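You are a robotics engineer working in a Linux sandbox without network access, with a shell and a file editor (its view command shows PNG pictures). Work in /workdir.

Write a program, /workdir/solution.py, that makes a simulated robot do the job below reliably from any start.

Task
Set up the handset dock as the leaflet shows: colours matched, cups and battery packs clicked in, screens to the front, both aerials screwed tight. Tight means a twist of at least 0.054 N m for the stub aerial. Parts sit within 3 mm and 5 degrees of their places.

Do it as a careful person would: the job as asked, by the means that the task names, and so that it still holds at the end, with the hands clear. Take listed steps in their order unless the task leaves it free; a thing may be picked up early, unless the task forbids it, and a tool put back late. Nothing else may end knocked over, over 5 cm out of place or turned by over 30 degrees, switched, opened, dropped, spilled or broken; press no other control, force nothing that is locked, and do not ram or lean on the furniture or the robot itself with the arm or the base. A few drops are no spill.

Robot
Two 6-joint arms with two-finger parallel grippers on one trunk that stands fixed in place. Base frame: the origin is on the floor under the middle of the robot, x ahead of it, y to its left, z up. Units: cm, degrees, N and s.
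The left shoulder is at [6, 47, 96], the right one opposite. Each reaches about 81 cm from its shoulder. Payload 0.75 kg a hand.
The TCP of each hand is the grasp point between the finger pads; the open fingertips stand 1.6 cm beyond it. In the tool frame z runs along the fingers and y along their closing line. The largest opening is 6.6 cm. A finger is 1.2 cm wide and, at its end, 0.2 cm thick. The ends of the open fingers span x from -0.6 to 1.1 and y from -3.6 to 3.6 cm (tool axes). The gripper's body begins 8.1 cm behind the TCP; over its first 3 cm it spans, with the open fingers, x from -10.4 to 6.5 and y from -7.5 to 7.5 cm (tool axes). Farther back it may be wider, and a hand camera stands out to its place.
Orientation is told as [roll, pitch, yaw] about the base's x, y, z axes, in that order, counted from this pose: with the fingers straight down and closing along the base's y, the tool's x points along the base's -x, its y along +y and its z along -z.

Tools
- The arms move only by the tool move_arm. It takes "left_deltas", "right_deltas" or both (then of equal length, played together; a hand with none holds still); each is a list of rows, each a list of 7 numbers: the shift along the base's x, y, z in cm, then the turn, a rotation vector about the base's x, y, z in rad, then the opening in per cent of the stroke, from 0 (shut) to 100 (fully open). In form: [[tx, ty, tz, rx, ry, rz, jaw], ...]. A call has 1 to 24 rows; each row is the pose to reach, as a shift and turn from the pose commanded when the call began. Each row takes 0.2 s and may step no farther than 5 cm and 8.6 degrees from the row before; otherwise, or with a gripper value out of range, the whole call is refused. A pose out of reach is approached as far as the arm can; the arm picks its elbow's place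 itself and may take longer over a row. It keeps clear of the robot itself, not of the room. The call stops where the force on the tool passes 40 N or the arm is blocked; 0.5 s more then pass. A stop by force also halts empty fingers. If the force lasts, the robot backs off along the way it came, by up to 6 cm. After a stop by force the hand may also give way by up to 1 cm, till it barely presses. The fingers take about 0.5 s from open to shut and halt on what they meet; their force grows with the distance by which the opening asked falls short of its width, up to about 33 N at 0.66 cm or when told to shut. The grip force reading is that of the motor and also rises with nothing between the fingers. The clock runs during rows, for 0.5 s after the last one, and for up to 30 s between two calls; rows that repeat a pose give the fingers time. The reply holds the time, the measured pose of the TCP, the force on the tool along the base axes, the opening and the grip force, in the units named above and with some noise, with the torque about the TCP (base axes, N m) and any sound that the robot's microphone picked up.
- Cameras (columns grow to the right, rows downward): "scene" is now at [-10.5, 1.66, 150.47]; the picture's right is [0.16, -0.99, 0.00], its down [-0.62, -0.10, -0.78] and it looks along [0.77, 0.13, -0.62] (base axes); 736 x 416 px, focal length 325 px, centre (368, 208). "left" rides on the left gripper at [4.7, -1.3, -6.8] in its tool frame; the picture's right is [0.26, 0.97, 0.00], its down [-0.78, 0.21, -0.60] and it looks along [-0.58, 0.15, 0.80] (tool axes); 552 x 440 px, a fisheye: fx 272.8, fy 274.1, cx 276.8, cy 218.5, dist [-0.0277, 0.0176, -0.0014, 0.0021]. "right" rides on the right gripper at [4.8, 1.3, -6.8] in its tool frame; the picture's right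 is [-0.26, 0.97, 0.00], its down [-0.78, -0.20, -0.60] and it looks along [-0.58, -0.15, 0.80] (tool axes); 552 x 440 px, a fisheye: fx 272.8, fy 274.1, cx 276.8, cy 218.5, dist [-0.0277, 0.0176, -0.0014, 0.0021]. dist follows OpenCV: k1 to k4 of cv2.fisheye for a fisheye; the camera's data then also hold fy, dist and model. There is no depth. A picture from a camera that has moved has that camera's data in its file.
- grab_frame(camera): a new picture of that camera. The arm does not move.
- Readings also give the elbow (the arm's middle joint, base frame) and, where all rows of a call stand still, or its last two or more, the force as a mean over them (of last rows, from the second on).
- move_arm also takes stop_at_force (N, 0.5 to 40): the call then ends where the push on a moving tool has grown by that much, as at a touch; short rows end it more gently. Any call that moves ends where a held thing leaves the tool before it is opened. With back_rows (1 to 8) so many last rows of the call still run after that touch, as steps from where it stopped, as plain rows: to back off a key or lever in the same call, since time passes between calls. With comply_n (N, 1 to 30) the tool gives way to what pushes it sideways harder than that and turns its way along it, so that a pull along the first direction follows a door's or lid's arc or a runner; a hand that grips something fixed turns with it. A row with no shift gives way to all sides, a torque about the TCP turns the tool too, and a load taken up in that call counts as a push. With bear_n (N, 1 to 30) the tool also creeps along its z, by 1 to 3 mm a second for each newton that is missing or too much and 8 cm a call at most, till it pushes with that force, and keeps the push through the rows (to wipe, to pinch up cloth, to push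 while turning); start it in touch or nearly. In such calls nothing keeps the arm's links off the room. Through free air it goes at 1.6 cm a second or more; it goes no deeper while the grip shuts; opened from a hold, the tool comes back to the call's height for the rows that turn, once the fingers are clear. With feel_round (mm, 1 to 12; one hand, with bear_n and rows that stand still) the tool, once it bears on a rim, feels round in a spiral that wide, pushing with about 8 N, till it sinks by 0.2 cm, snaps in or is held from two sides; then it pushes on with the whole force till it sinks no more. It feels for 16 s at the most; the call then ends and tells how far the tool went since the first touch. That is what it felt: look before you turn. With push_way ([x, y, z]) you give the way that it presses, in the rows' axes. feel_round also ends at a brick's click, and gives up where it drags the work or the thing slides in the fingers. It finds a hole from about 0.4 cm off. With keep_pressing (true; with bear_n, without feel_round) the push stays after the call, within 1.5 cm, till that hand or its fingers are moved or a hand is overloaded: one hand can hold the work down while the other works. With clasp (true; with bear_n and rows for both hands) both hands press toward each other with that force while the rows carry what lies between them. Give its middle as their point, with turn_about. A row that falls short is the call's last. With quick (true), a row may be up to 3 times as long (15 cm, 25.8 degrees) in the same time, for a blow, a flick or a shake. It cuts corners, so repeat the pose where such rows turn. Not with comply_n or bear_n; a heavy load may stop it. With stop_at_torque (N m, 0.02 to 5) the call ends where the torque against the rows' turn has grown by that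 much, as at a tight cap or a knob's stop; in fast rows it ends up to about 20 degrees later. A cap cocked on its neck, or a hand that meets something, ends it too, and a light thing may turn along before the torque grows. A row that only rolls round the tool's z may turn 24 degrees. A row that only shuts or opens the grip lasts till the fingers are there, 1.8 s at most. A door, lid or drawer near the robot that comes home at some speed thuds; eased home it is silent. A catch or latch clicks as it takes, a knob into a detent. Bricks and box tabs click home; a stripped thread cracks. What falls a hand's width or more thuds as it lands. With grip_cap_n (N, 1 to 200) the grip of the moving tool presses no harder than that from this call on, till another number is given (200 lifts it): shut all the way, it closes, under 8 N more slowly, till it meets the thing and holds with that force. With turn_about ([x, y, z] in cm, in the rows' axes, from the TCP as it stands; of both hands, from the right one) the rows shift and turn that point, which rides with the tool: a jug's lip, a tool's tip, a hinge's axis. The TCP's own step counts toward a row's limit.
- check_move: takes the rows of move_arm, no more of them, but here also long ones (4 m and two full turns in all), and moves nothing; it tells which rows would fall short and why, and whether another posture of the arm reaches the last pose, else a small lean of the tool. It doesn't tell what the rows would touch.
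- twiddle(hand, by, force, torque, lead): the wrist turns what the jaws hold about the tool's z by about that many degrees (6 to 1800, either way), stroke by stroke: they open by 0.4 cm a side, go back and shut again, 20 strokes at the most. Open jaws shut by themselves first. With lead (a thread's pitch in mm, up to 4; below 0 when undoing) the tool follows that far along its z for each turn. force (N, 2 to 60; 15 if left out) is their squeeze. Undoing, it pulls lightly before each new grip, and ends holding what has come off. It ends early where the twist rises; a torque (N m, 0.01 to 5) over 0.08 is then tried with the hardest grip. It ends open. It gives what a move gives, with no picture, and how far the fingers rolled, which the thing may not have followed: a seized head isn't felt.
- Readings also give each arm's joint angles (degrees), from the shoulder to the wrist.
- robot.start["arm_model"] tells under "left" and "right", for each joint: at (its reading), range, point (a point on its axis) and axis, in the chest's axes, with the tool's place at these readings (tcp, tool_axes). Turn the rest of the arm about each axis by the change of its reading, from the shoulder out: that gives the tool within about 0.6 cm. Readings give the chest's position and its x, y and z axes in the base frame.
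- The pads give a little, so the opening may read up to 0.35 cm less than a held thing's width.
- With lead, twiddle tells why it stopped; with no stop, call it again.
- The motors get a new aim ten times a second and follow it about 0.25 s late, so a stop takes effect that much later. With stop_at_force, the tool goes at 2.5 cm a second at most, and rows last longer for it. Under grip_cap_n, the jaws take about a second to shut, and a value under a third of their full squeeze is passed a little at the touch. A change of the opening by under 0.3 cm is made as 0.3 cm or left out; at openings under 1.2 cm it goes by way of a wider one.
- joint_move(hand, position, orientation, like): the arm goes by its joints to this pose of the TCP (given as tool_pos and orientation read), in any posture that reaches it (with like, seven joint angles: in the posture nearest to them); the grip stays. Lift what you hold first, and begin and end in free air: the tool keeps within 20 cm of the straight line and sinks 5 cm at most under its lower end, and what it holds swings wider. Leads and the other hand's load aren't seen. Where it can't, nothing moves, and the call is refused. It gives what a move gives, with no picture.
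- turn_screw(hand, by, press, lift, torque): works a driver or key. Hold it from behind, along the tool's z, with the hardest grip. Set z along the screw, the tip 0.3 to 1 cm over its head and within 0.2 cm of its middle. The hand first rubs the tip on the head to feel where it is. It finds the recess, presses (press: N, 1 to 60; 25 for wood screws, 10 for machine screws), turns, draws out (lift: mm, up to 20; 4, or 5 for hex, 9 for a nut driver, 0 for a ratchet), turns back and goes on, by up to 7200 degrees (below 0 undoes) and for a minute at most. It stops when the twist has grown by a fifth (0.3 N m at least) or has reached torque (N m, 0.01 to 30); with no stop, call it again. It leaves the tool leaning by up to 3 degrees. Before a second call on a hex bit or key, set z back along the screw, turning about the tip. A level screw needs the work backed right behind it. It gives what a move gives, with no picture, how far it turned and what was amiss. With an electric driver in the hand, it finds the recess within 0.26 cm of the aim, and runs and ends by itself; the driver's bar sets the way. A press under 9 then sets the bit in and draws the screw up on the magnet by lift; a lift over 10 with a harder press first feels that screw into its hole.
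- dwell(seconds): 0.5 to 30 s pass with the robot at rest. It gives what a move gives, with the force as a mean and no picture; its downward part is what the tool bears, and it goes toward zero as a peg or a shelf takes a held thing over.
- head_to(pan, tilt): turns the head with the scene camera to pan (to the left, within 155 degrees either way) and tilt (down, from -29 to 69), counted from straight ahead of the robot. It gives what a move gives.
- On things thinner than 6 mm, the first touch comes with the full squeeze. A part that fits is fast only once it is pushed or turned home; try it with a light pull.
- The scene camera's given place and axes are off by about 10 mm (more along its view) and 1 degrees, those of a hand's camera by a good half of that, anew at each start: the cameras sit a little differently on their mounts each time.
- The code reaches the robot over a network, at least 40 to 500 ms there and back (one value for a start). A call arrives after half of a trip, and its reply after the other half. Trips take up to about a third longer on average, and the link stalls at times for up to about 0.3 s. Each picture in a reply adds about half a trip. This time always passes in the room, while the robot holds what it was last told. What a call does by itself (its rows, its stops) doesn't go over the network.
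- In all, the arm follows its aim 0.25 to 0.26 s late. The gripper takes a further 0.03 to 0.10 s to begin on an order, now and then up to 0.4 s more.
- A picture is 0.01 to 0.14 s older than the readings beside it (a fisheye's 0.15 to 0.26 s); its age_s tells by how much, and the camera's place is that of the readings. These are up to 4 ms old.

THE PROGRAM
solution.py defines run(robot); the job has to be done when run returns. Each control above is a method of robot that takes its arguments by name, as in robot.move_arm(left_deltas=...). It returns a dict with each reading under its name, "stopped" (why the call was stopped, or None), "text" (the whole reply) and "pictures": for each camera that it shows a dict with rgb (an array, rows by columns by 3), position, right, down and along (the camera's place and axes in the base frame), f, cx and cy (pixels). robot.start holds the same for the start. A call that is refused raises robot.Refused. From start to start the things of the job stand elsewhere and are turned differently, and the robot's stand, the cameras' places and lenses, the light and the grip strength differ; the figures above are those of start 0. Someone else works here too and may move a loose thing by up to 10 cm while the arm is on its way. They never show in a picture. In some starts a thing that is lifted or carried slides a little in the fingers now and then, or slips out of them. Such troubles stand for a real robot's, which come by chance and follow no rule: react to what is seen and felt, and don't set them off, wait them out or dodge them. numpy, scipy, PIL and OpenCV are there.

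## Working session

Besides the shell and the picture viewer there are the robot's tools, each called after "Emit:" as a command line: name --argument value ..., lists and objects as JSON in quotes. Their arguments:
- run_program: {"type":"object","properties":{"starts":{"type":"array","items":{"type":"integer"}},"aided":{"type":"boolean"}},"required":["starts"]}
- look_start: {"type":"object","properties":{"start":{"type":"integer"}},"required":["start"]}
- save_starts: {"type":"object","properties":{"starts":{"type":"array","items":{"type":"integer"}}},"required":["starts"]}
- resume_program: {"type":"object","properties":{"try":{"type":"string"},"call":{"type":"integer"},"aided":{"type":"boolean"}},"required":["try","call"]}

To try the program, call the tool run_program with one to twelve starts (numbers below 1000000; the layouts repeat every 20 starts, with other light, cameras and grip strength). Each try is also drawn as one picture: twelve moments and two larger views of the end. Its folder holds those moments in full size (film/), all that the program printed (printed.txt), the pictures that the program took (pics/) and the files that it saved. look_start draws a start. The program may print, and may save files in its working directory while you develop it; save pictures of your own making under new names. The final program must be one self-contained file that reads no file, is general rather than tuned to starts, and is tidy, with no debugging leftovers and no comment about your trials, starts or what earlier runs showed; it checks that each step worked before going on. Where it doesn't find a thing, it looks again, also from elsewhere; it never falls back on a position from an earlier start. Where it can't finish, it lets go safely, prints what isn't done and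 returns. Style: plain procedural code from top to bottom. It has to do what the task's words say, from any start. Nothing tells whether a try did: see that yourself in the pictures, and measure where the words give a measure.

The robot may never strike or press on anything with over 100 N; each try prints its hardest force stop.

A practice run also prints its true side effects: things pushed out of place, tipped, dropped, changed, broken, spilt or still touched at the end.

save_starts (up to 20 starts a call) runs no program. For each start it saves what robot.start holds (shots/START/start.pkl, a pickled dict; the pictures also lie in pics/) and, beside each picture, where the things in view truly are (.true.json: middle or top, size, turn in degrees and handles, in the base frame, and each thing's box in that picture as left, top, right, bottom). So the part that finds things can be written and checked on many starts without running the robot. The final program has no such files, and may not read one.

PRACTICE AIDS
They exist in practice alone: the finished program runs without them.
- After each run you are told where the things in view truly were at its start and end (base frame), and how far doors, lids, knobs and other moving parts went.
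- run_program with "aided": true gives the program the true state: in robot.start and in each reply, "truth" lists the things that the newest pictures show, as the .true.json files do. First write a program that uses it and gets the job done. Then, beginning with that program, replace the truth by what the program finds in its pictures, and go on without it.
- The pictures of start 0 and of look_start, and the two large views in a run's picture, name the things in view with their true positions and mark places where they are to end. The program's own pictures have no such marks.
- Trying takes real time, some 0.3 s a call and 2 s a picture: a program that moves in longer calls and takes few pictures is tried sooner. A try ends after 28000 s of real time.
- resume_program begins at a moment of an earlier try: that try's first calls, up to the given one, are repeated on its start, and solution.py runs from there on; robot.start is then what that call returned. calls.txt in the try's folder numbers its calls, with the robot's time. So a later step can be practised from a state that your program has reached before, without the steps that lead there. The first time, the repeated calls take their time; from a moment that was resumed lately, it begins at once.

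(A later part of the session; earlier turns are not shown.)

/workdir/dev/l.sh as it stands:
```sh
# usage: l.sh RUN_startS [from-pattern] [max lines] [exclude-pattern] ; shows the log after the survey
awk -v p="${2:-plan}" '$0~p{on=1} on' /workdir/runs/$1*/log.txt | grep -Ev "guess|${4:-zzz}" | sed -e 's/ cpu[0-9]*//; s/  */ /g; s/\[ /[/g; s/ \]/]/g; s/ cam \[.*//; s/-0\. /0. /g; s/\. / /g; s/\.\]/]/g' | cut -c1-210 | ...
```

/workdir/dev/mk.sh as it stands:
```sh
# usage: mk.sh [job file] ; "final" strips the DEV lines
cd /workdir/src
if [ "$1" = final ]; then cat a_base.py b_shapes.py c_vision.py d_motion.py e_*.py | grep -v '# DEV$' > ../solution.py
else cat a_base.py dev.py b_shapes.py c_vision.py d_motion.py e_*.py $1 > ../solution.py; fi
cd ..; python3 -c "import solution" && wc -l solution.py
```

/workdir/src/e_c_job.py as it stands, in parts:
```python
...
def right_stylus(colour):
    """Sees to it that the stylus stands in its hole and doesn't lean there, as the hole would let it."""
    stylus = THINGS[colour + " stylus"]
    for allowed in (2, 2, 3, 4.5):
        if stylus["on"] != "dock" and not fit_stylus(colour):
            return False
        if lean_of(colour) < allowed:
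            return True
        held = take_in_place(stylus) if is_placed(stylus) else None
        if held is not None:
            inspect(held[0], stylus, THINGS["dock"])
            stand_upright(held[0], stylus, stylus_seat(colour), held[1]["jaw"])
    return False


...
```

View /workdir/runs/035_start131/film.png

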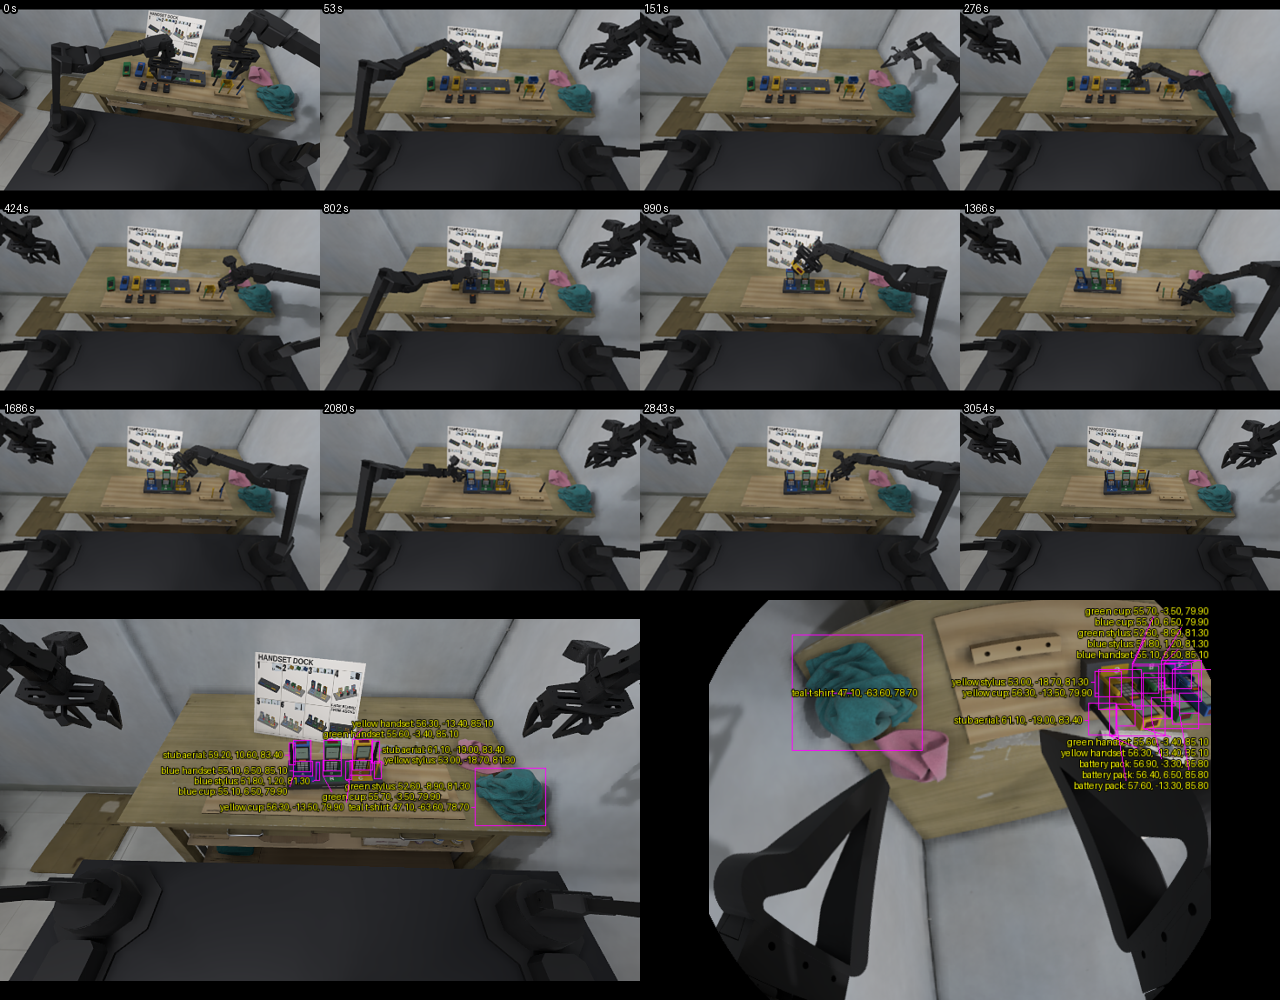

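```bash
cd /workdir; grep -E "LEAN|INPLACE|STYLI|UPRIGHT" runs/035_start131/log.txt | sed -e 's/ cpu[0-9]*//; s/  */ /g; s/array//g; s/np.float64//g' | awk '/LEAN/{sub(/\[\(\[.*\]\)\]/,"")} {print}' | cut -c1-190; sed -n '/^def dev_part/,/^def /p' src/dev.py
```

```text
[870 1607s] UPRIGHT [-0.01 0.03 0.11] [ 0.1 0. 15.1] F [ 2. 2. -3.] M [0.04, 0.03, -0.09] gap 0.67
[874 1613s] STYLI {'g': 4}
[879 1619s] LEAN green [3.54 0.75] 3.63  {'g': 4}
[879 1619s] INPLACE green stylus right -0.77 [0.01 0. 8.98] [-0.9 -0. -0.45 0. 1. -0.01 0.45 -0.01 -0.9 ]
[890 1634s] UPRIGHT [0.03 0.02 0.2 ] [-0.1 0. 0.1] F [ 9. 10. 1.] M [-0.06, 0.08, -0.06] gap 0.96
[898 1647s] LEAN green [ 3.7 -0.58] 3.72  {'g': 4}
[898 1647s] INPLACE green stylus right -0.78 [-0.01 0. 8.98] [-0.9 0. -0.44 -0. 1. 0.01 0.44 0.01 -0.9 ]
[917 1673s] UPRIGHT [0.05 0.05 0.26] [ 0.1 0.2 -179.9] F [ 3. 4. -1.] M [0.02, -0.01, 0.01] gap 0.93
[922 1681s] STYLI {'g': 2}
[928 1694s] LEAN green [ 1.78 -0.71] 1.87  {'g': 2}
[952 1732s] UPRIGHT [ 0. -0.01 0.11] [ 0. -0.2 164.5] F [ 2. 2. -3.] M [0.06, -0.08, 0.02] gap 0.67
[956 1738s] STYLI {'g': 2, 'y': 5}
[962 1748s] LEAN yellow [ 4.36 -1.9 ] 4.71  {'g': 2, 'y': 5}
[962 1748s] INPLACE yellow stylus right -0.79 [0.01 0. 8.98] [ 0.51 0.83 0.25 0.86 -0.5 -0.08 0.06 0.25 -0.97]
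[970 1760s] STYLI {'g': 2, 'y': 4}
[976 1766s] UPRIGHT [-0.02 0.05 0.1 ] [ 0. 0. 60.1] F [ 8. 6. -4.] M [0.2, -0.13, 0.03] gap 0.96
[981 1774s] STYLI {'g': 2, 'y': 0}
[988 1793s] LEAN yellow [ 0.44 -0.11] 0.42  {'g': 2, 'y': 0}
[1015 1841s] UPRIGHT [-0.02 0. 0.24] [ 0.1 -0. -165. ] F [ 8. 12. -3.] M [-0.13, 0.03, -0.05] gap 0.64
[1019 1847s] STYLI {'g': 2, 'y': 0, 'b': 4}
[1026 1862s] LEAN blue [4.16 1.23] 4.34  {'g': 2, 'y': 0, 'b': 4}
[1026 1862s] INPLACE blue stylus left -0.75 [0.01 0. 8.99] [ 0.73 -0.17 0.66 -0.26 -0.96 0.04 0.63 -0.2 -0.75]
[1038 1884s] UPRIGHT [-0.02 -0.01 0.09] [ 0. 0.2 -14.9] F [ 8. -10. -3.] M [0.07, 0.04, 0.03] gap 0.96
[1043 1893s] STYLI {'g': 2, 'y': 0, 'b': 1}
[1047 1904s] LEAN blue [-1.66 -0.01] 1.69  {'g': 2, 'y': 0, 'b': 1}
[1062 1938s] STYLI {'g': 2, 'y': 0, 'b': 0}
[1114 2014s] STYLI {'g': 3, 'y': 0, 'b': 0}
[1123 2032s] STYLI {'g': 4, 'y': 0, 'b': 0}
[1139 2065s] STYLI {'g': 5, 'y': 0, 'b': 0}
[1199 2188s] STYLI {'g': 6, 'y': 0, 'b': 0}
[1390 2557s] STYLI {'g': 5, 'y': 0, 'b': 0}
[1404 2582s] STYLI {'g': 6, 'y': 0, 'b': 0}
[1542 2849s] LEAN yellow [-1.35 0.94] 1.83  {'g': 6, 'y': 0, 'b': 0}
[1546 2857s] LEAN green [ 4.54 -4.65] 6.33  {'g': 6, 'y': 0, 'b': 0}
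[1546 2857s] INPLACE green stylus right -0.76 [-0.01 0. 8.98] [ 0.9 0.02 0.43 0.05 -1. -0.08 0.43 0.09 -0.9 ]
[1560 2881s] UPRIGHT [0.01 0.04 0.27] [ 0.1 -0.3 179.6] F [3. 2. 1.] M [0.13, 0.0, -0.01] gap 0.96
[1565 2889s] STYLI {'g': 5, 'y': 0, 'b': 0}
[1569 2897s] LEAN green [-4.4 2.53] 5.25  {'g': 5, 'y': 0, 'b': 0}
[1569 2897s] INPLACE green stylus right -0.78 [-0.01 0. 8.98] [ 0.94 0.07 0.33 0.06 -1. 0.05 0.34 -0.02 -0.94]
[1587 2923s] UPRIGHT [ 0.02 -0.01 0.22] [ 0.3 0.4 -180. ] F [11. 11. -2.] M [-0.09, 0.07, 0.03] gap 0.96
[1592 2931s] STYLI {'g': 6, 'y': 0, 'b': 0}
[1600 2951s] LEAN green [-4.8 -4.3] 6.43  {'g': 6, 'y': 0, 'b': 0}
[1600 2951s] INPLACE green stylus right -0.78 [-0.01 0. 8.98] [ 0.92 -0.21 0.32 -0.19 -0.98 -0.09 0.33 0.02 -0.94]
[1623 2989s] UPRIGHT [ 0.04 -0.08 0.08] [ -0.1 0.1 164.9] F [-5. -5. -2.] M [0.13, -0.21, 0.11] gap 0.96
[1629 3002s] STYLI {'g': 3, 'y': 0, 'b': 0}
[1633 3013s] LEAN green [ 1.43 -3.03] 3.17  {'g': 3, 'y': 0, 'b': 0}
[1638 3026s] LEAN blue [-0.26 0.02] 0.38  {'g': 3, 'y': 0, 'b': 0}
def dev_part(tag, hand, thing, goal, point=(0, 0, 0)):
    e = between(np.eye(4), inv(goal) @ where(thing), point)
    r = LINK['reading']
    dev_note('      ', tag, e[:3], np.degrees(e[3:]).round(1), 'F', np.round(r.get(hand + '_mean force', r[hand + '_contact_force'])), 'M', r[hand + '_moment'], 'gap', opening(hand))


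def dev_step(steps):
```

```bash
cd /workdir; sed -i 's/for allowed in (2, 2, 3, 4.5):/for allowed in (2, 2, 3, 3.3, 3.3, 3.3, 4.5):/' src/e_c_job.py; sh dev/mk.sh
```

```text
2513 solution.py
```

Emit:
run_program --starts '[201,202,205,207,208,210,212,214,215,217,218,219]' --aided true

```text
start 201: the program ran to its end; ended at 1935 s after 1197 calls; force stops 0; side effects: none; picture: runs/036_start201/film.png
truly, at the start (base frame, cm): blue handset middle [49.0, 21.5, 76.9], turned -88.0 degrees; blue stylus middle [36.2, -44.9, 81.0], turned -90.0 degrees; green handset middle [49.0, 30.0, 76.9], turned -92.0 degrees; green stylus middle [36.2, -33.9, 81.0], turned -90.0 degrees; yellow handset middle [49.0, 13.0, 76.9], turned -89.0 degrees; yellow stylus middle [36.2, -39.4, 81.0], turned -90.0 degrees; blue cup middle [53.0, -44.0, 77.7], turned -86.0 degrees; battery pack middle [34.5, 16.0, 76.5], turned -93.0 degrees; green cup middle [53.0, -33.5, 77.7], turned -93.0 degrees; battery pack middle [34.5, 8.0, 76.5], turned -88.0 degrees; yellow cup middle [44.5, -39.5, 77.7], turned -88.0 degrees; battery pack middle [34.5, 0.0, 76.5], turned -86.0 degrees; stub aerial middle [43.5, -31.5, 80.2], turned -90.0 degrees; stub aerial middle [43.5, -47.5, 80.2], turned -90.0 degrees; charging dock middle [46.5, -9.0, 77.6], turned -90.0 degrees; dock board middle [43.0, -9.0, 76.4], turned -90.0 degrees
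truly, at the end (base frame, cm): blue handset middle [45.4, 2.1, 85.1], turned 92.0 degrees; blue stylus middle [42.0, -3.0, 81.3], turned 160.0 degrees; green handset middle [45.9, -7.9, 85.1], turned 93.0 degrees; green stylus middle [42.4, -13.0, 81.3], turned -36.0 degrees; yellow handset middle [46.3, -17.8, 85.1], turned 93.0 degrees; yellow stylus middle [43.0, -23.1, 81.3], turned -122.0 degrees; blue cup middle [45.3, 2.1, 79.9], turned -87.0 degrees; battery pack middle [47.2, -7.8, 85.8], turned 93.0 degrees; green cup middle [45.8, -7.9, 79.9], turned -87.0 degrees; battery pack middle [46.7, 2.1, 85.8], turned 92.0 degrees; yellow cup middle [46.3, -17.9, 79.9], turned -87.0 degrees; battery pack middle [47.6, -17.7, 85.8], turned 93.0 degrees; stub aerial middle [49.5, 6.1, 83.4], turned -50.0 degrees; stub aerial middle [51.0, -23.4, 83.4], turned -10.0 degrees; teal t-shirt middle [37.1, -68.6, 78.7], its own corners (two of the hem, then the upper outer ends) [[37.0, -76.6, 75.2], [35.9, -69.2, 75.1], [46.4, -63.7, 75.1], [28.8, -74.0, 75.1]], the middle of its top edge [38.4, -60.2, 75.5], 19% lying open; washcloth middle [58.0, -64.8, 77.2], its own corners [[56.9, -69.6, 75.3], [64.1, -60.8, 75.3], [54.6, -62.7, 78.9], [48.7, -71.8, 75.3]], 28% lying open
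truly, parts that move: left drawer of the table slides from 0 (shut) to 310 (open) mm: 0 at the start, 0 to 0 on the way, 0 at the end; right drawer of the table slides from 0 (shut) to 310 (open) mm: 0 at the start, 0 to 0 on the way, 0 at the end
The left aerial took a twist of about 0.15 N m.
The right aerial took a twist of about 0.07 N m.
The dock is set up.

start 202: the program ran to its end; ended at 2121 s after 1129 calls; force stops 0; side effects: none; picture: runs/036_start202/film.png
truly, at the start (base frame, cm): blue handset middle [44.0, 31.5, 76.9], turned -88.0 degrees; blue stylus middle [31.2, -34.9, 81.0], turned -90.0 degrees; green handset middle [44.0, 40.0, 76.9], turned -92.0 degrees; green stylus middle [31.2, -23.9, 81.0], turned -90.0 degrees; yellow handset middle [44.0, 23.0, 76.9], turned -89.0 degrees; yellow stylus middle [31.2, -29.4, 81.0], turned -90.0 degrees; blue cup middle [48.0, -34.0, 77.7], turned -86.0 degrees; battery pack middle [29.5, 26.0, 76.5], turned -93.0 degrees; green cup middle [48.0, -23.5, 77.7], turned -93.0 degrees; battery pack middle [29.5, 18.0, 76.5], turned -88.0 degrees; yellow cup middle [39.5, -29.5, 77.7], turned -88.0 degrees; battery pack middle [29.5, 10.0, 76.5], turned -86.0 degrees; stub aerial middle [38.5, -21.5, 80.2], turned -90.0 degrees; stub aerial middle [38.5, -37.5, 80.2], turned -90.0 degrees; charging dock middle [41.5, 1.0, 77.6], turned -90.0 degrees; dock board middle [38.0, 1.0, 76.4], turned -90.0 degrees
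truly, at the end (base frame, cm): blue handset middle [41.5, 12.1, 85.1], turned 90.0 degrees; blue stylus middle [38.0, 7.1, 81.3], turned 11.0 degrees; green handset middle [41.5, 2.1, 85.1], turned 90.0 degrees; green stylus middle [37.9, -2.9, 81.3], turned -41.0 degrees; yellow handset middle [41.6, -7.9, 85.1], turned 90.0 degrees; yellow stylus middle [37.9, -13.0, 81.3], turned -46.0 degrees; blue cup middle [41.5, 12.1, 79.9], turned -90.0 degrees; battery pack middle [42.8, 2.1, 85.8], turned 90.0 degrees; green cup middle [41.5, 2.1, 79.9], turned -90.0 degrees; battery pack middle [42.8, 12.1, 85.8], turned 90.0 degrees; yellow cup middle [41.5, -7.9, 79.9], turned -90.0 degrees; battery pack middle [42.9, -7.8, 85.8], turned 90.0 degrees; stub aerial middle [45.9, 15.9, 83.4], turned -149.0 degrees; stub aerial middle [45.9, -13.7, 83.4], turned -3.0 degrees; teal t-shirt middle [32.1, -58.6, 78.7], its own corners (two of the hem, then the upper outer ends) [[32.0, -66.6, 75.2], [31.0, -59.2, 75.1], [41.4, -53.7, 75.1], [23.8, -64.0, 75.1]], the middle of its top edge [33.4, -50.2, 75.5], 19% lying open; washcloth middle [53.0, -54.8, 77.2], its own corners [[51.9, -59.6, 75.3], [59.1, -50.8, 75.3], [49.6, -52.7, 78.9], [43.7, -61.8, 75.3]], 28% lying open
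The left aerial took a twist of about 0.13 N m.
The right aerial took a twist of about 0.13 N m.
The dock is set up.

start 205: the program ran to its end; ended at 1987 s after 1174 calls; force stops 0; side effects: none; picture: runs/036_start205/film.png
truly, at the start (base frame, cm): blue handset middle [49.0, 36.5, 76.9], turned -88.0 degrees; blue stylus middle [36.2, -29.9, 81.0], turned -90.0 degrees; green handset middle [49.0, 45.0, 76.9], turned -92.0 degrees; green stylus middle [36.2, -18.9, 81.0], turned -90.0 degrees; yellow handset middle [49.0, 28.0, 76.9], turned -89.0 degrees; yellow stylus middle [36.2, -24.4, 81.0], turned -90.0 degrees; blue cup middle [53.0, -29.0, 77.7], turned -86.0 degrees; battery pack middle [33.5, 32.3, 76.5], turned 85.0 degrees; green cup middle [53.0, -18.5, 77.7], turned -93.0 degrees; battery pack middle [34.5, 23.0, 76.5], turned -88.0 degrees; yellow cup middle [43.9, -26.4, 77.7], turned 20.0 degrees; battery pack middle [34.5, 15.0, 76.5], turned -86.0 degrees; stub aerial middle [43.5, -16.5, 80.2], turned -90.0 degrees; stub aerial middle [43.5, -32.5, 80.2], turned -90.0 degrees; charging dock middle [46.5, 6.0, 77.6], turned -90.0 degrees; dock board middle [43.0, 6.0, 76.4], turned -90.0 degrees
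truly, at the end (base frame, cm): blue handset middle [46.4, 16.9, 85.1], turned 88.0 degrees; blue stylus middle [42.7, 12.0, 81.3], turned -10.0 degrees; green handset middle [46.1, 6.9, 85.1], turned 88.0 degrees; green stylus middle [42.4, 2.0, 81.3], turned -70.0 degrees; yellow handset middle [45.8, -3.0, 85.1], turned 88.0 degrees; yellow stylus middle [41.8, -8.0, 81.3], turned -44.0 degrees; blue cup middle [46.5, 16.9, 79.9], turned -92.0 degrees; battery pack middle [47.4, 6.9, 85.8], turned 88.0 degrees; green cup middle [46.1, 6.9, 79.9], turned -93.0 degrees; yellow cup middle [45.7, -3.1, 79.9], turned -92.0 degrees; battery pack middle [47.1, -3.1, 85.8], turned 88.0 degrees; stub aerial middle [51.0, 20.5, 83.4], turned -132.0 degrees; stub aerial middle [49.9, -9.0, 83.4], turned -61.0 degrees; teal t-shirt middle [37.1, -53.6, 78.7], its own corners (two of the hem, then the upper outer ends) [[37.1, -61.6, 75.2], [36.0, -54.2, 75.1], [46.5, -48.7, 75.1], [28.9, -59.0, 75.1]], the middle of its top edge [38.4, -45.2, 75.5], 19% lying open; washcloth middle [58.0, -49.8, 77.2], its own corners [[56.9, -54.6, 75.3], [64.1, -45.8, 75.3], [54.6, -47.7, 78.9], [48.7, -56.8, 75.3]], 28% lying open
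truly, parts that move: left drawer of the table slides from 0 (shut) to 310 (open) mm: 0 at the start, 0 to 0 on the way, 0 at the end; right drawer of the table slides from 0 (shut) to 310 (open) mm: 0 at the start, 0 to 0 on the way, 0 at the end; brown mailer left front ear turns from 90 (shut) to 0 (open) degrees: -0 at the start, -0 to -0 on the way, -0 at the end
The left aerial took a twist of about 0.15 N m.
The right aerial took a twist of about 0.09 N m.
The dock is set up.

start 207: the program ran to its end; ended at 3045 s after 1615 calls; force stops 0; side effects: none; picture: runs/036_start207/film.png
truly, at the start (base frame, cm): blue handset middle [59.0, 31.5, 76.9], turned -88.0 degrees; blue stylus middle [46.2, -34.9, 81.0], turned -90.0 degrees; green handset middle [60.9, 39.2, 76.9], turned -83.0 degrees; green stylus middle [46.2, -23.9, 81.0], turned -90.0 degrees; yellow handset middle [59.0, 23.0, 76.9], turned -89.0 degrees; yellow stylus middle [46.2, -29.4, 81.0], turned -90.0 degrees; blue cup middle [62.0, -32.2, 77.7], turned -72.0 degrees; battery pack middle [43.6, 24.2, 76.5], turned 89.0 degrees; green cup middle [63.0, -23.5, 77.7], turned -93.0 degrees; battery pack middle [44.5, 18.0, 76.5], turned -88.0 degrees; yellow cup middle [54.5, -29.5, 77.7], turned -88.0 degrees; battery pack middle [44.5, 10.0, 76.5], turned -86.0 degrees; stub aerial middle [53.5, -21.5, 80.2], turned -90.0 degrees; stub aerial middle [53.5, -37.5, 80.2], turned -90.0 degrees; dock board middle [53.0, 1.0, 76.4], turned -90.0 degrees; charging dock middle [56.5, 1.0, 77.6], turned -90.0 degrees
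truly, at the end (base frame, cm): blue handset middle [56.8, 12.1, 85.1], turned 91.0 degrees; blue stylus middle [53.0, 7.1, 81.3], turned -124.0 degrees; green handset middle [57.0, 2.1, 85.1], turned 91.0 degrees; green stylus middle [53.3, -2.7, 81.3], turned -77.0 degrees; yellow handset middle [57.2, -7.9, 85.1], turned 91.0 degrees; yellow stylus middle [54.0, -13.2, 81.3], turned -73.0 degrees; blue cup middle [56.7, 12.1, 79.9], turned -89.0 degrees; battery pack middle [58.3, 2.1, 85.8], turned 91.0 degrees; green cup middle [57.0, 2.1, 79.9], turned -88.0 degrees; battery pack middle [58.1, 12.1, 85.8], turned 91.0 degrees; yellow cup middle [57.2, -7.9, 79.9], turned -89.0 degrees; battery pack middle [58.5, -7.8, 85.8], turned 91.0 degrees; stub aerial middle [65.7, 8.3, 77.7], turned -134.0 degrees; stub aerial middle [61.0, 16.0, 83.4], turned -51.0 degrees; teal t-shirt middle [47.1, -58.6, 78.7], its own corners (two of the hem, then the upper outer ends) [[47.0, -66.6, 75.2], [46.0, -59.2, 75.1], [56.4, -53.7, 75.1], [38.8, -64.0, 75.1]], the middle of its top edge [48.4, -50.3, 75.5], 19% lying open
truly, parts that move: left drawer of the table slides from 0 (shut) to 310 (open) mm: 0 at the start, 0 to 0 on the way, 0 at the end; right drawer of the table slides from 0 (shut) to 310 (open) mm: 0 at the start, 0 to 0 on the way, 0 at the end; brown mailer left front ear turns from 90 (shut) to 0 (open) degrees: -0 at the start, -0 to -0 on the way, -0 at the end
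The left aerial took a twist of about 0.15 N m.
Not done: the right aerial, checking the yellow stylus, checking the green stylus, checking the blue stylus

start 208: the program ran to its end; ended at 2205 s after 1049 calls; force stops 0; side effects: none; picture: runs/036_start208/film.png
truly, at the start (base frame, cm): blue handset middle [49.0, 36.5, 76.9], turned -88.0 degrees; blue stylus middle [36.2, -29.9, 81.0], turned -90.0 degrees; green handset middle [49.0, 45.0, 76.9], turned -92.0 degrees; green stylus middle [36.2, -18.9, 81.0], turned -90.0 degrees; yellow handset middle [49.0, 28.0, 76.9], turned -89.0 degrees; yellow stylus middle [36.2, -24.4, 81.0], turned -90.0 degrees; blue cup middle [53.9, -30.2, 77.7], turned -55.0 degrees; battery pack middle [32.5, 31.7, 76.5], turned 144.0 degrees; green cup middle [53.0, -18.5, 77.7], turned -93.0 degrees; battery pack middle [34.5, 23.0, 76.5], turned -88.0 degrees; yellow cup middle [44.5, -24.5, 77.7], turned -88.0 degrees; battery pack middle [34.5, 15.0, 76.5], turned -86.0 degrees; stub aerial middle [43.5, -16.5, 80.2], turned -90.0 degrees; stub aerial middle [43.5, -32.5, 80.2], turned -90.0 degrees; charging dock middle [46.5, 6.0, 77.6], turned -90.0 degrees; dock board middle [43.0, 6.0, 76.4], turned -90.0 degrees
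truly, at the end (base frame, cm): blue handset middle [46.5, 17.1, 85.1], turned 91.0 degrees; blue stylus middle [43.0, 12.0, 81.3], turned -24.0 degrees; green handset middle [46.7, 7.1, 85.1], turned 91.0 degrees; green stylus middle [43.1, 2.0, 81.3], turned -63.0 degrees; yellow handset middle [46.7, -2.9, 85.1], turned 91.0 degrees; yellow stylus middle [43.2, -8.0, 81.3], turned -78.0 degrees; blue cup middle [46.6, 17.1, 79.9], turned -89.0 degrees; battery pack middle [48.0, 7.1, 85.8], turned 91.0 degrees; green cup middle [46.7, 7.1, 79.9], turned -89.0 degrees; battery pack middle [47.8, 17.1, 85.8], turned 91.0 degrees; yellow cup middle [46.8, -2.9, 79.9], turned -89.0 degrees; battery pack middle [48.0, -2.9, 85.8], turned 91.0 degrees; stub aerial middle [51.0, 21.0, 83.4], turned -121.0 degrees; stub aerial middle [51.3, -8.6, 83.4], turned -56.0 degrees; teal t-shirt middle [37.1, -53.6, 78.7], its own corners (two of the hem, then the upper outer ends) [[37.0, -61.6, 75.2], [36.0, -54.2, 75.1], [46.4, -48.7, 75.1], [28.8, -59.0, 75.1]], the middle of its top edge [38.4, -45.2, 75.5], 19% lying open; washcloth middle [58.0, -49.8, 77.2], its own corners [[56.9, -54.6, 75.3], [64.1, -45.8, 75.3], [54.6, -47.7, 78.9], [48.7, -56.8, 75.3]], 28% lying open
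truly, parts that move: left drawer of the table slides from 0 (shut) to 310 (open) mm: 0 at the start, 0 to 0 on the way, 0 at the end; right drawer of the table slides from 0 (shut) to 310 (open) mm: 0 at the start, 0 to 0 on the way, 0 at the end
The left aerial took a twist of about 0.14 N m.
The right aerial took a twist of about 0.17 N m.
The dock is set up.

start 210: the program ran to its end; ended at 2034 s after 1061 calls; force stops 0; side effects: none; picture: runs/036_start210/film.png
truly, at the start (base frame, cm): blue handset middle [49.0, 36.5, 76.9], turned -88.0 degrees; blue stylus middle [36.2, -29.9, 81.0], turned -90.0 degrees; green handset middle [49.0, 45.0, 76.9], turned -92.0 degrees; green stylus middle [36.2, -18.9, 81.0], turned -90.0 degrees; yellow handset middle [49.0, 28.0, 76.9], turned -89.0 degrees; yellow stylus middle [36.2, -24.4, 81.0], turned -90.0 degrees; blue cup middle [53.0, -29.0, 77.7], turned -86.0 degrees; battery pack middle [34.5, 31.0, 76.5], turned -93.0 degrees; green cup middle [53.0, -18.5, 77.7], turned -93.0 degrees; battery pack middle [34.5, 23.0, 76.5], turned -88.0 degrees; yellow cup middle [44.5, -24.5, 77.7], turned -88.0 degrees; battery pack middle [34.5, 15.0, 76.5], turned -86.0 degrees; stub aerial middle [43.5, -16.5, 80.2], turned -90.0 degrees; stub aerial middle [43.5, -32.5, 80.2], turned -90.0 degrees; charging dock middle [46.5, 6.0, 77.6], turned -90.0 degrees; dock board middle [43.0, 6.0, 76.4], turned -90.0 degrees
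truly, at the end (base frame, cm): blue handset middle [46.5, 17.1, 85.1], turned 91.0 degrees; blue stylus middle [42.8, 12.0, 81.3], turned -17.0 degrees; green handset middle [46.5, 7.0, 85.1], turned 91.0 degrees; green stylus middle [42.9, 1.9, 81.3], turned -62.0 degrees; yellow handset middle [46.6, -3.0, 85.1], turned 90.0 degrees; yellow stylus middle [43.2, -8.1, 81.3], turned -69.0 degrees; blue cup middle [46.4, 17.0, 79.9], turned -89.0 degrees; green cup middle [46.5, 7.0, 79.9], turned -89.0 degrees; yellow cup middle [46.6, -3.0, 79.9], turned -89.0 degrees; battery pack middle [47.9, -3.0, 85.8], turned 90.0 degrees; stub aerial middle [51.1, -8.7, 83.4], turned -59.0 degrees; teal t-shirt middle [37.1, -53.6, 78.7], its own corners (two of the hem, then the upper outer ends) [[37.1, -61.6, 75.2], [36.0, -54.2, 75.1], [46.5, -48.7, 75.1], [28.9, -59.0, 75.1]], the middle of its top edge [38.4, -45.2, 75.5], 19% lying open; washcloth middle [58.0, -49.8, 77.2], its own corners [[56.9, -54.6, 75.3], [64.1, -45.8, 75.3], [54.6, -47.7, 78.9], [48.7, -56.8, 75.3]], 28% lying open
truly, parts that move: left drawer of the table slides from 0 (shut) to 310 (open) mm: 0 at the start, 0 to 0 on the way, 0 at the end; right drawer of the table slides from 0 (shut) to 310 (open) mm: 0 at the start, 0 to 0 on the way, 0 at the end
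The left aerial took a twist of about 0.10 N m.
The right aerial took a twist of about 0.14 N m.
The dock is set up.

start 212: the program ran to its end; ended at 2024 s after 1173 calls; force stops 0; side effects: none; picture: runs/036_start212/film.png
truly, at the start (base frame, cm): blue handset middle [49.0, 26.5, 76.9], turned -88.0 degrees; blue stylus middle [36.2, -39.9, 81.0], turned -90.0 degrees; green handset middle [49.0, 35.0, 76.9], turned -92.0 degrees; green stylus middle [36.2, -28.9, 81.0], turned -90.0 degrees; yellow handset middle [49.0, 18.0, 76.9], turned -89.0 degrees; yellow stylus middle [36.2, -34.4, 81.0], turned -90.0 degrees; blue cup middle [53.0, -39.0, 77.7], turned -86.0 degrees; battery pack middle [34.5, 21.0, 76.5], turned -93.0 degrees; green cup middle [53.0, -28.5, 77.7], turned -93.0 degrees; battery pack middle [33.7, 11.6, 76.5], turned 77.0 degrees; yellow cup middle [43.5, -33.1, 77.7], turned 179.0 degrees; battery pack middle [34.5, 5.0, 76.5], turned -86.0 degrees; stub aerial middle [43.5, -26.5, 80.2], turned -90.0 degrees; stub aerial middle [43.5, -42.5, 80.2], turned -90.0 degrees; charging dock middle [46.5, -4.0, 77.6], turned -90.0 degrees; dock board middle [43.0, -4.0, 76.4], turned -90.0 degrees
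truly, at the end (base frame, cm): blue handset middle [44.5, 7.0, 85.1], turned 94.0 degrees; blue stylus middle [41.2, 1.8, 81.3], turned 5.0 degrees; green handset middle [45.3, -2.8, 85.1], turned 94.0 degrees; green stylus middle [42.0, -8.2, 81.3], turned -75.0 degrees; yellow handset middle [46.0, -12.8, 85.1], turned 95.0 degrees; yellow stylus middle [42.8, -18.1, 81.3], turned 70.0 degrees; blue cup middle [44.5, 7.1, 79.9], turned -86.0 degrees; battery pack middle [46.6, -2.7, 85.8], turned 94.0 degrees; green cup middle [45.2, -2.9, 79.9], turned -85.0 degrees; yellow cup middle [46.0, -12.8, 79.9], turned -85.0 degrees; battery pack middle [47.3, -12.7, 85.8], turned 95.0 degrees; stub aerial middle [48.6, 11.2, 83.4], turned -109.0 degrees; stub aerial middle [50.9, -18.3, 83.4], turned 4.0 degrees; teal t-shirt middle [37.1, -63.6, 78.7], its own corners (two of the hem, then the upper outer ends) [[37.0, -71.6, 75.2], [35.9, -64.2, 75.1], [46.4, -58.7, 75.1], [28.8, -69.0, 75.1]], the middle of its top edge [38.4, -55.2, 75.5], 19% lying open; washcloth middle [58.0, -59.8, 77.2], its own corners [[56.9, -64.6, 75.3], [64.1, -55.8, 75.3], [54.6, -57.7, 78.9], [48.7, -66.8, 75.3]], 28% lying open
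truly, parts that move: left drawer of the table slides from 0 (shut) to 310 (open) mm: 0 at the start, 0 to 0 on the way, 0 at the end; right drawer of the table slides from 0 (shut) to 310 (open) mm: 0 at the start, 0 to 0 on the way, 0 at the end
The left aerial took a twist of about 0.16 N m.
The right aerial took a twist of about 0.18 N m.
The dock is set up.

start 214: the program ran to its end; ended at 3531 s after 1991 calls; force stops 0; side effects: none; picture: runs/036_start214/film.png
truly, at the start (base frame, cm): blue handset middle [59.0, 26.5, 76.9], turned -88.0 degrees; blue stylus middle [46.2, -39.9, 81.0], turned -90.0 degrees; green handset middle [59.0, 35.0, 76.9], turned -92.0 degrees; green stylus middle [46.2, -28.9, 81.0], turned -90.0 degrees; yellow handset middle [59.0, 18.0, 76.9], turned -89.0 degrees; yellow stylus middle [46.2, -34.4, 81.0], turned -90.0 degrees; blue cup middle [63.2, -40.8, 77.7], turned 136.0 degrees; battery pack middle [44.5, 21.0, 76.5], turned -93.0 degrees; green cup middle [63.0, -28.5, 77.7], turned -93.0 degrees; battery pack middle [44.5, 13.0, 76.5], turned -88.0 degrees; yellow cup middle [54.5, -34.5, 77.7], turned -88.0 degrees; battery pack middle [44.5, 5.0, 76.5], turned -86.0 degrees; stub aerial middle [53.5, -26.5, 80.2], turned -90.0 degrees; stub aerial middle [53.5, -42.5, 80.2], turned -90.0 degrees; dock board middle [53.0, -4.0, 76.4], turned -90.0 degrees; charging dock middle [56.5, -4.0, 77.6], turned -90.0 degrees
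truly, at the end (base frame, cm): blue handset middle [53.1, 3.6, 85.1], turned 80.0 degrees; blue stylus middle [48.7, -0.7, 81.3], turned -43.0 degrees; green handset middle [51.4, -6.2, 85.1], turned 81.0 degrees; green stylus middle [47.0, -10.6, 81.3], turned -89.0 degrees; yellow handset middle [49.7, -16.0, 85.1], turned 80.0 degrees; yellow stylus middle [45.4, -20.7, 81.3], turned -111.0 degrees; blue cup middle [53.1, 3.7, 79.9], turned -100.0 degrees; battery pack middle [52.7, -6.4, 85.8], turned 81.0 degrees; green cup middle [51.4, -6.2, 79.9], turned -99.0 degrees; battery pack middle [54.4, 3.4, 85.8], turned 80.0 degrees; yellow cup middle [49.8, -16.1, 79.9], turned -100.0 degrees; battery pack middle [51.0, -16.2, 85.8], turned 80.0 degrees; stub aerial middle [58.1, 6.7, 83.4], turned -103.0 degrees; stub aerial middle [53.1, -22.5, 83.4], turned 15.0 degrees; teal t-shirt middle [47.1, -63.6, 78.7], its own corners (two of the hem, then the upper outer ends) [[47.0, -71.6, 75.2], [45.9, -64.2, 75.1], [56.4, -58.7, 75.1], [38.8, -69.0, 75.1]], the middle of its top edge [48.4, -55.3, 75.5], 19% lying open
truly, parts that move: left drawer of the table slides from 0 (shut) to 310 (open) mm: 0 at the start, 0 to 0 on the way, 0 at the end; right drawer of the table slides from 0 (shut) to 310 (open) mm: 0 at the start, 0 to 0 on the way, 0 at the end; brown mailer left front ear turns from 90 (shut) to 0 (open) degrees: -0 at the start, -0 to -0 on the way, -0 at the end
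The left aerial took a twist of about 0.23 N m.
The right aerial took a twist of about 0.16 N m.
The dock is set up.

start 215: the program ran to its end; ended at 1817 s after 1073 calls; force stops 0; side effects: none; picture: runs/036_start215/film.png
truly, at the start (base frame, cm): blue handset middle [49.0, 36.5, 76.9], turned -88.0 degrees; blue stylus middle [36.2, -29.9, 81.0], turned -90.0 degrees; green handset middle [49.0, 45.0, 76.9], turned -92.0 degrees; green stylus middle [36.2, -18.9, 81.0], turned -90.0 degrees; yellow handset middle [49.0, 28.0, 76.9], turned -89.0 degrees; yellow stylus middle [36.2, -24.4, 81.0], turned -90.0 degrees; blue cup middle [52.7, -31.4, 77.7], turned -150.0 degrees; battery pack middle [34.5, 31.0, 76.5], turned -93.0 degrees; green cup middle [53.0, -18.5, 77.7], turned -93.0 degrees; battery pack middle [32.7, 22.4, 76.5], turned 54.0 degrees; yellow cup middle [43.5, -25.7, 77.7], turned 19.0 degrees; battery pack middle [34.5, 15.0, 76.5], turned -86.0 degrees; stub aerial middle [43.5, -16.5, 80.2], turned -90.0 degrees; stub aerial middle [43.5, -32.5, 80.2], turned -90.0 degrees; dock board middle [43.0, 6.0, 76.4], turned -90.0 degrees; charging dock middle [46.5, 6.0, 77.6], turned -90.0 degrees
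truly, at the end (base frame, cm): blue handset middle [46.2, 16.9, 85.1], turned 90.0 degrees; blue stylus middle [42.7, 11.9, 81.3], turned -18.0 degrees; green handset middle [46.3, 6.9, 85.1], turned 91.0 degrees; green stylus middle [42.7, 1.9, 81.3], turned -59.0 degrees; yellow handset middle [46.3, -3.0, 85.1], turned 90.0 degrees; yellow stylus middle [42.7, -8.0, 81.3], turned -79.0 degrees; blue cup middle [46.2, 16.9, 79.9], turned -90.0 degrees; battery pack middle [47.6, 6.9, 85.8], turned 91.0 degrees; green cup middle [46.3, 6.9, 79.9], turned -90.0 degrees; yellow cup middle [46.3, -3.1, 79.9], turned -90.0 degrees; battery pack middle [47.6, -3.0, 85.8], turned 90.0 degrees; stub aerial middle [50.6, 20.7, 83.4], turned -136.0 degrees; stub aerial middle [50.7, -8.9, 83.4], turned -63.0 degrees; teal t-shirt middle [37.1, -53.6, 78.7], its own corners (two of the hem, then the upper outer ends) [[37.1, -61.6, 75.2], [36.0, -54.2, 75.1], [46.5, -48.7, 75.1], [28.9, -59.0, 75.1]], the middle of its top edge [38.4, -45.2, 75.5], 19% lying open; washcloth middle [58.0, -49.8, 77.2], its own corners [[56.9, -54.6, 75.3], [64.1, -45.8, 75.3], [54.6, -47.7, 78.9], [48.7, -56.8, 75.3]], 28% lying open
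truly, parts that move: left drawer of the table slides from 0 (shut) to 310 (open) mm: 0 at the start, 0 to 0 on the way, 0 at the end; right drawer of the table slides from 0 (shut) to 310 (open) mm: 0 at the start, 0 to 0 on the way, 0 at the end
The left aerial took a twist of about 0.09 N m.
The right aerial took a twist of about 0.05 N m.
The dock is set up.

start 217: the program ran to its end; ended at 2282 s after 1115 calls; force stops 0; side effects: none; picture: runs/036_start217/film.png
truly, at the start (base frame, cm): blue handset middle [49.0, 26.5, 76.9], turned -88.0 degrees; blue stylus middle [36.2, -39.9, 81.0], turned -90.0 degrees; green handset middle [49.0, 35.0, 76.9], turned -92.0 degrees; green stylus middle [36.2, -28.9, 81.0], turned -90.0 degrees; yellow handset middle [49.0, 18.0, 76.9], turned -89.0 degrees; yellow stylus middle [36.2, -34.4, 81.0], turned -90.0 degrees; blue cup middle [53.1, -37.3, 77.7], turned 83.0 degrees; battery pack middle [34.5, 21.0, 76.5], turned -93.0 degrees; green cup middle [53.0, -28.5, 77.7], turned -93.0 degrees; battery pack middle [33.1, 13.4, 76.5], turned -90.0 degrees; yellow cup middle [44.5, -34.5, 77.7], turned -88.0 degrees; battery pack middle [34.5, 5.0, 76.5], turned -86.0 degrees; stub aerial middle [43.5, -26.5, 80.2], turned -90.0 degrees; stub aerial middle [43.5, -42.5, 80.2], turned -90.0 degrees; charging dock middle [46.5, -4.0, 77.6], turned -90.0 degrees; dock board middle [43.0, -4.0, 76.4], turned -90.0 degrees
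truly, at the end (base frame, cm): blue handset middle [44.7, 7.1, 85.1], turned 94.0 degrees; blue stylus middle [41.4, 1.9, 81.3], turned -7.0 degrees; green handset middle [45.4, -2.9, 85.1], turned 95.0 degrees; green stylus middle [42.1, -8.1, 81.3], turned -49.0 degrees; yellow handset middle [46.1, -12.8, 85.1], turned 94.0 degrees; yellow stylus middle [42.9, -18.1, 81.3], turned -45.0 degrees; blue cup middle [44.6, 7.1, 79.9], turned -86.0 degrees; battery pack middle [46.7, -2.7, 85.8], turned 95.0 degrees; green cup middle [45.4, -2.8, 79.9], turned -86.0 degrees; battery pack middle [46.0, 7.2, 85.8], turned 94.0 degrees; yellow cup middle [46.1, -12.8, 79.9], turned -86.0 degrees; battery pack middle [47.4, -12.7, 85.8], turned 94.0 degrees; stub aerial middle [48.7, 11.2, 83.4], turned -100.0 degrees; stub aerial middle [50.9, -18.3, 83.4], turned -6.0 degrees; teal t-shirt middle [37.1, -63.6, 78.7], its own corners (two of the hem, then the upper outer ends) [[37.0, -71.6, 75.2], [35.9, -64.2, 75.1], [46.4, -58.7, 75.1], [28.8, -69.0, 75.1]], the middle of its top edge [38.4, -55.2, 75.5], 19% lying open; washcloth middle [58.0, -59.8, 77.2], its own corners [[56.9, -64.6, 75.3], [64.1, -55.8, 75.3], [54.6, -57.7, 78.9], [48.7, -66.8, 75.3]], 28% lying open
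truly, parts that move: left drawer of the table slides from 0 (shut) to 310 (open) mm: 0 at the start, 0 to 0 on the way, 0 at the end; right drawer of the table slides from 0 (shut) to 310 (open) mm: 0 at the start, 0 to 0 on the way, 0 at the end; brown mailer front wall turns from 90 (shut) to 0 (open) degrees: 0 at the start, 0 to 0 on the way, 0 at the end
The left aerial took a twist of about 0.15 N m.
The right aerial took a twist of about 0.10 N m.
The dock is set up.

start 218: the program ran to its end; ended at 2400 s after 1457 calls; force stops 0; side effects: none; picture: runs/036_start218/film.png
truly, at the start (base frame, cm): blue handset middle [44.0, 31.5, 76.9], turned -88.0 degrees; blue stylus middle [31.2, -34.9, 81.0], turned -90.0 degrees; green handset middle [44.0, 40.0, 76.9], turned -92.0 degrees; green stylus middle [31.2, -23.9, 81.0], turned -90.0 degrees; yellow handset middle [44.0, 23.0, 76.9], turned -89.0 degrees; yellow stylus middle [31.2, -29.4, 81.0], turned -90.0 degrees; blue cup middle [48.0, -34.0, 77.7], turned -86.0 degrees; battery pack middle [29.5, 26.0, 76.5], turned -93.0 degrees; green cup middle [48.0, -23.5, 77.7], turned -93.0 degrees; battery pack middle [29.5, 18.0, 76.5], turned -88.0 degrees; yellow cup middle [39.5, -29.5, 77.7], turned -88.0 degrees; battery pack middle [29.5, 10.0, 76.5], turned -86.0 degrees; stub aerial middle [38.5, -21.5, 80.2], turned -90.0 degrees; stub aerial middle [38.5, -37.5, 80.2], turned -90.0 degrees; charging dock middle [41.5, 1.0, 77.6], turned -90.0 degrees; dock board middle [38.0, 1.0, 76.4], turned -90.0 degrees
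truly, at the end (base frame, cm): blue handset middle [41.3, 12.1, 85.1], turned 90.0 degrees; blue stylus middle [37.7, 7.1, 81.3], turned 11.0 degrees; green handset middle [41.4, 2.2, 85.1], turned 90.0 degrees; green stylus middle [37.9, -2.9, 81.3], turned 169.0 degrees; yellow handset middle [41.4, -7.9, 85.1], turned 91.0 degrees; yellow stylus middle [38.0, -12.6, 81.3], turned -34.0 degrees; blue cup middle [41.4, 12.1, 79.9], turned -90.0 degrees; battery pack middle [42.7, 2.2, 85.8], turned 90.0 degrees; green cup middle [41.4, 2.1, 79.9], turned -90.0 degrees; yellow cup middle [41.5, -7.9, 79.9], turned -90.0 degrees; battery pack middle [42.7, -7.9, 85.8], turned 91.0 degrees; stub aerial middle [45.8, 16.0, 83.4], turned -146.0 degrees; stub aerial middle [45.9, -13.6, 83.4], turned -11.0 degrees; teal t-shirt middle [32.1, -58.6, 78.7], its own corners (two of the hem, then the upper outer ends) [[32.0, -66.6, 75.2], [31.0, -59.2, 75.1], [41.4, -53.7, 75.1], [23.8, -64.0, 75.1]], the middle of its top edge [33.4, -50.2, 75.5], 19% lying open; washcloth middle [53.0, -54.8, 77.2], its own corners [[51.9, -59.6, 75.3], [59.1, -50.8, 75.3], [49.6, -52.7, 78.9], [43.7, -61.8, 75.3]], 28% lying open
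The left aerial took a twist of about 0.08 N m.
The right aerial took a twist of about 0.12 N m.
The dock is set up.

start 219: the program ran to its end; ended at 1851 s after 1100 calls; force stops 0; side effects: none; picture: runs/036_start219/film.png
truly, at the start (base frame, cm): blue handset middle [44.0, 31.5, 76.9], turned -88.0 degrees; blue stylus middle [31.2, -34.9, 81.0], turned -90.0 degrees; green handset middle [44.0, 40.0, 76.9], turned -92.0 degrees; green stylus middle [31.2, -23.9, 81.0], turned -90.0 degrees; yellow handset middle [44.0, 23.0, 76.9], turned -89.0 degrees; yellow stylus middle [31.2, -29.4, 81.0], turned -90.0 degrees; blue cup middle [48.0, -37.2, 77.7], turned -114.0 degrees; battery pack middle [29.5, 26.0, 76.5], turned -93.0 degrees; green cup middle [48.0, -23.5, 77.7], turned -93.0 degrees; battery pack middle [29.5, 18.0, 76.5], turned -88.0 degrees; yellow cup middle [39.7, -31.0, 77.7], turned 54.0 degrees; battery pack middle [29.5, 10.0, 76.5], turned -86.0 degrees; stub aerial middle [38.5, -21.5, 80.2], turned -90.0 degrees; stub aerial middle [38.5, -37.5, 80.2], turned -90.0 degrees; charging dock middle [41.5, 1.0, 77.6], turned -90.0 degrees; dock board middle [38.0, 1.0, 76.4], turned -90.0 degrees
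truly, at the end (base frame, cm): blue handset middle [41.6, 11.9, 85.1], turned 89.0 degrees; blue stylus middle [37.8, 7.1, 81.3], turned 10.0 degrees; green handset middle [41.5, 1.9, 85.1], turned 90.0 degrees; green stylus middle [37.9, -3.0, 81.3], turned -42.0 degrees; yellow handset middle [41.4, -8.0, 85.1], turned 90.0 degrees; yellow stylus middle [37.8, -13.0, 81.3], turned -44.0 degrees; blue cup middle [41.6, 12.0, 79.9], turned -91.0 degrees; green cup middle [41.5, 2.0, 79.9], turned -90.0 degrees; yellow cup middle [41.4, -8.0, 79.9], turned -91.0 degrees; battery pack middle [42.7, -8.0, 85.8], turned 90.0 degrees; stub aerial middle [46.0, 15.7, 83.4], turned -149.0 degrees; stub aerial middle [45.8, -13.9, 83.4], turned -18.0 degrees; teal t-shirt middle [32.1, -58.6, 78.7], its own corners (two of the hem, then the upper outer ends) [[32.0, -66.6, 75.2], [31.0, -59.2, 75.1], [41.4, -53.7, 75.1], [23.8, -64.0, 75.1]], the middle of its top edge [33.4, -50.2, 75.5], 19% lying open; washcloth middle [53.0, -54.8, 77.2], its own corners [[51.9, -59.6, 75.3], [59.1, -50.8, 75.3], [49.6, -52.7, 78.9], [43.7, -61.8, 75.3]], 28% lying open
The left aerial took a twist of about 0.12 N m.
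The right aerial took a twist of about 0.15 N m.
The dock is set up.
```

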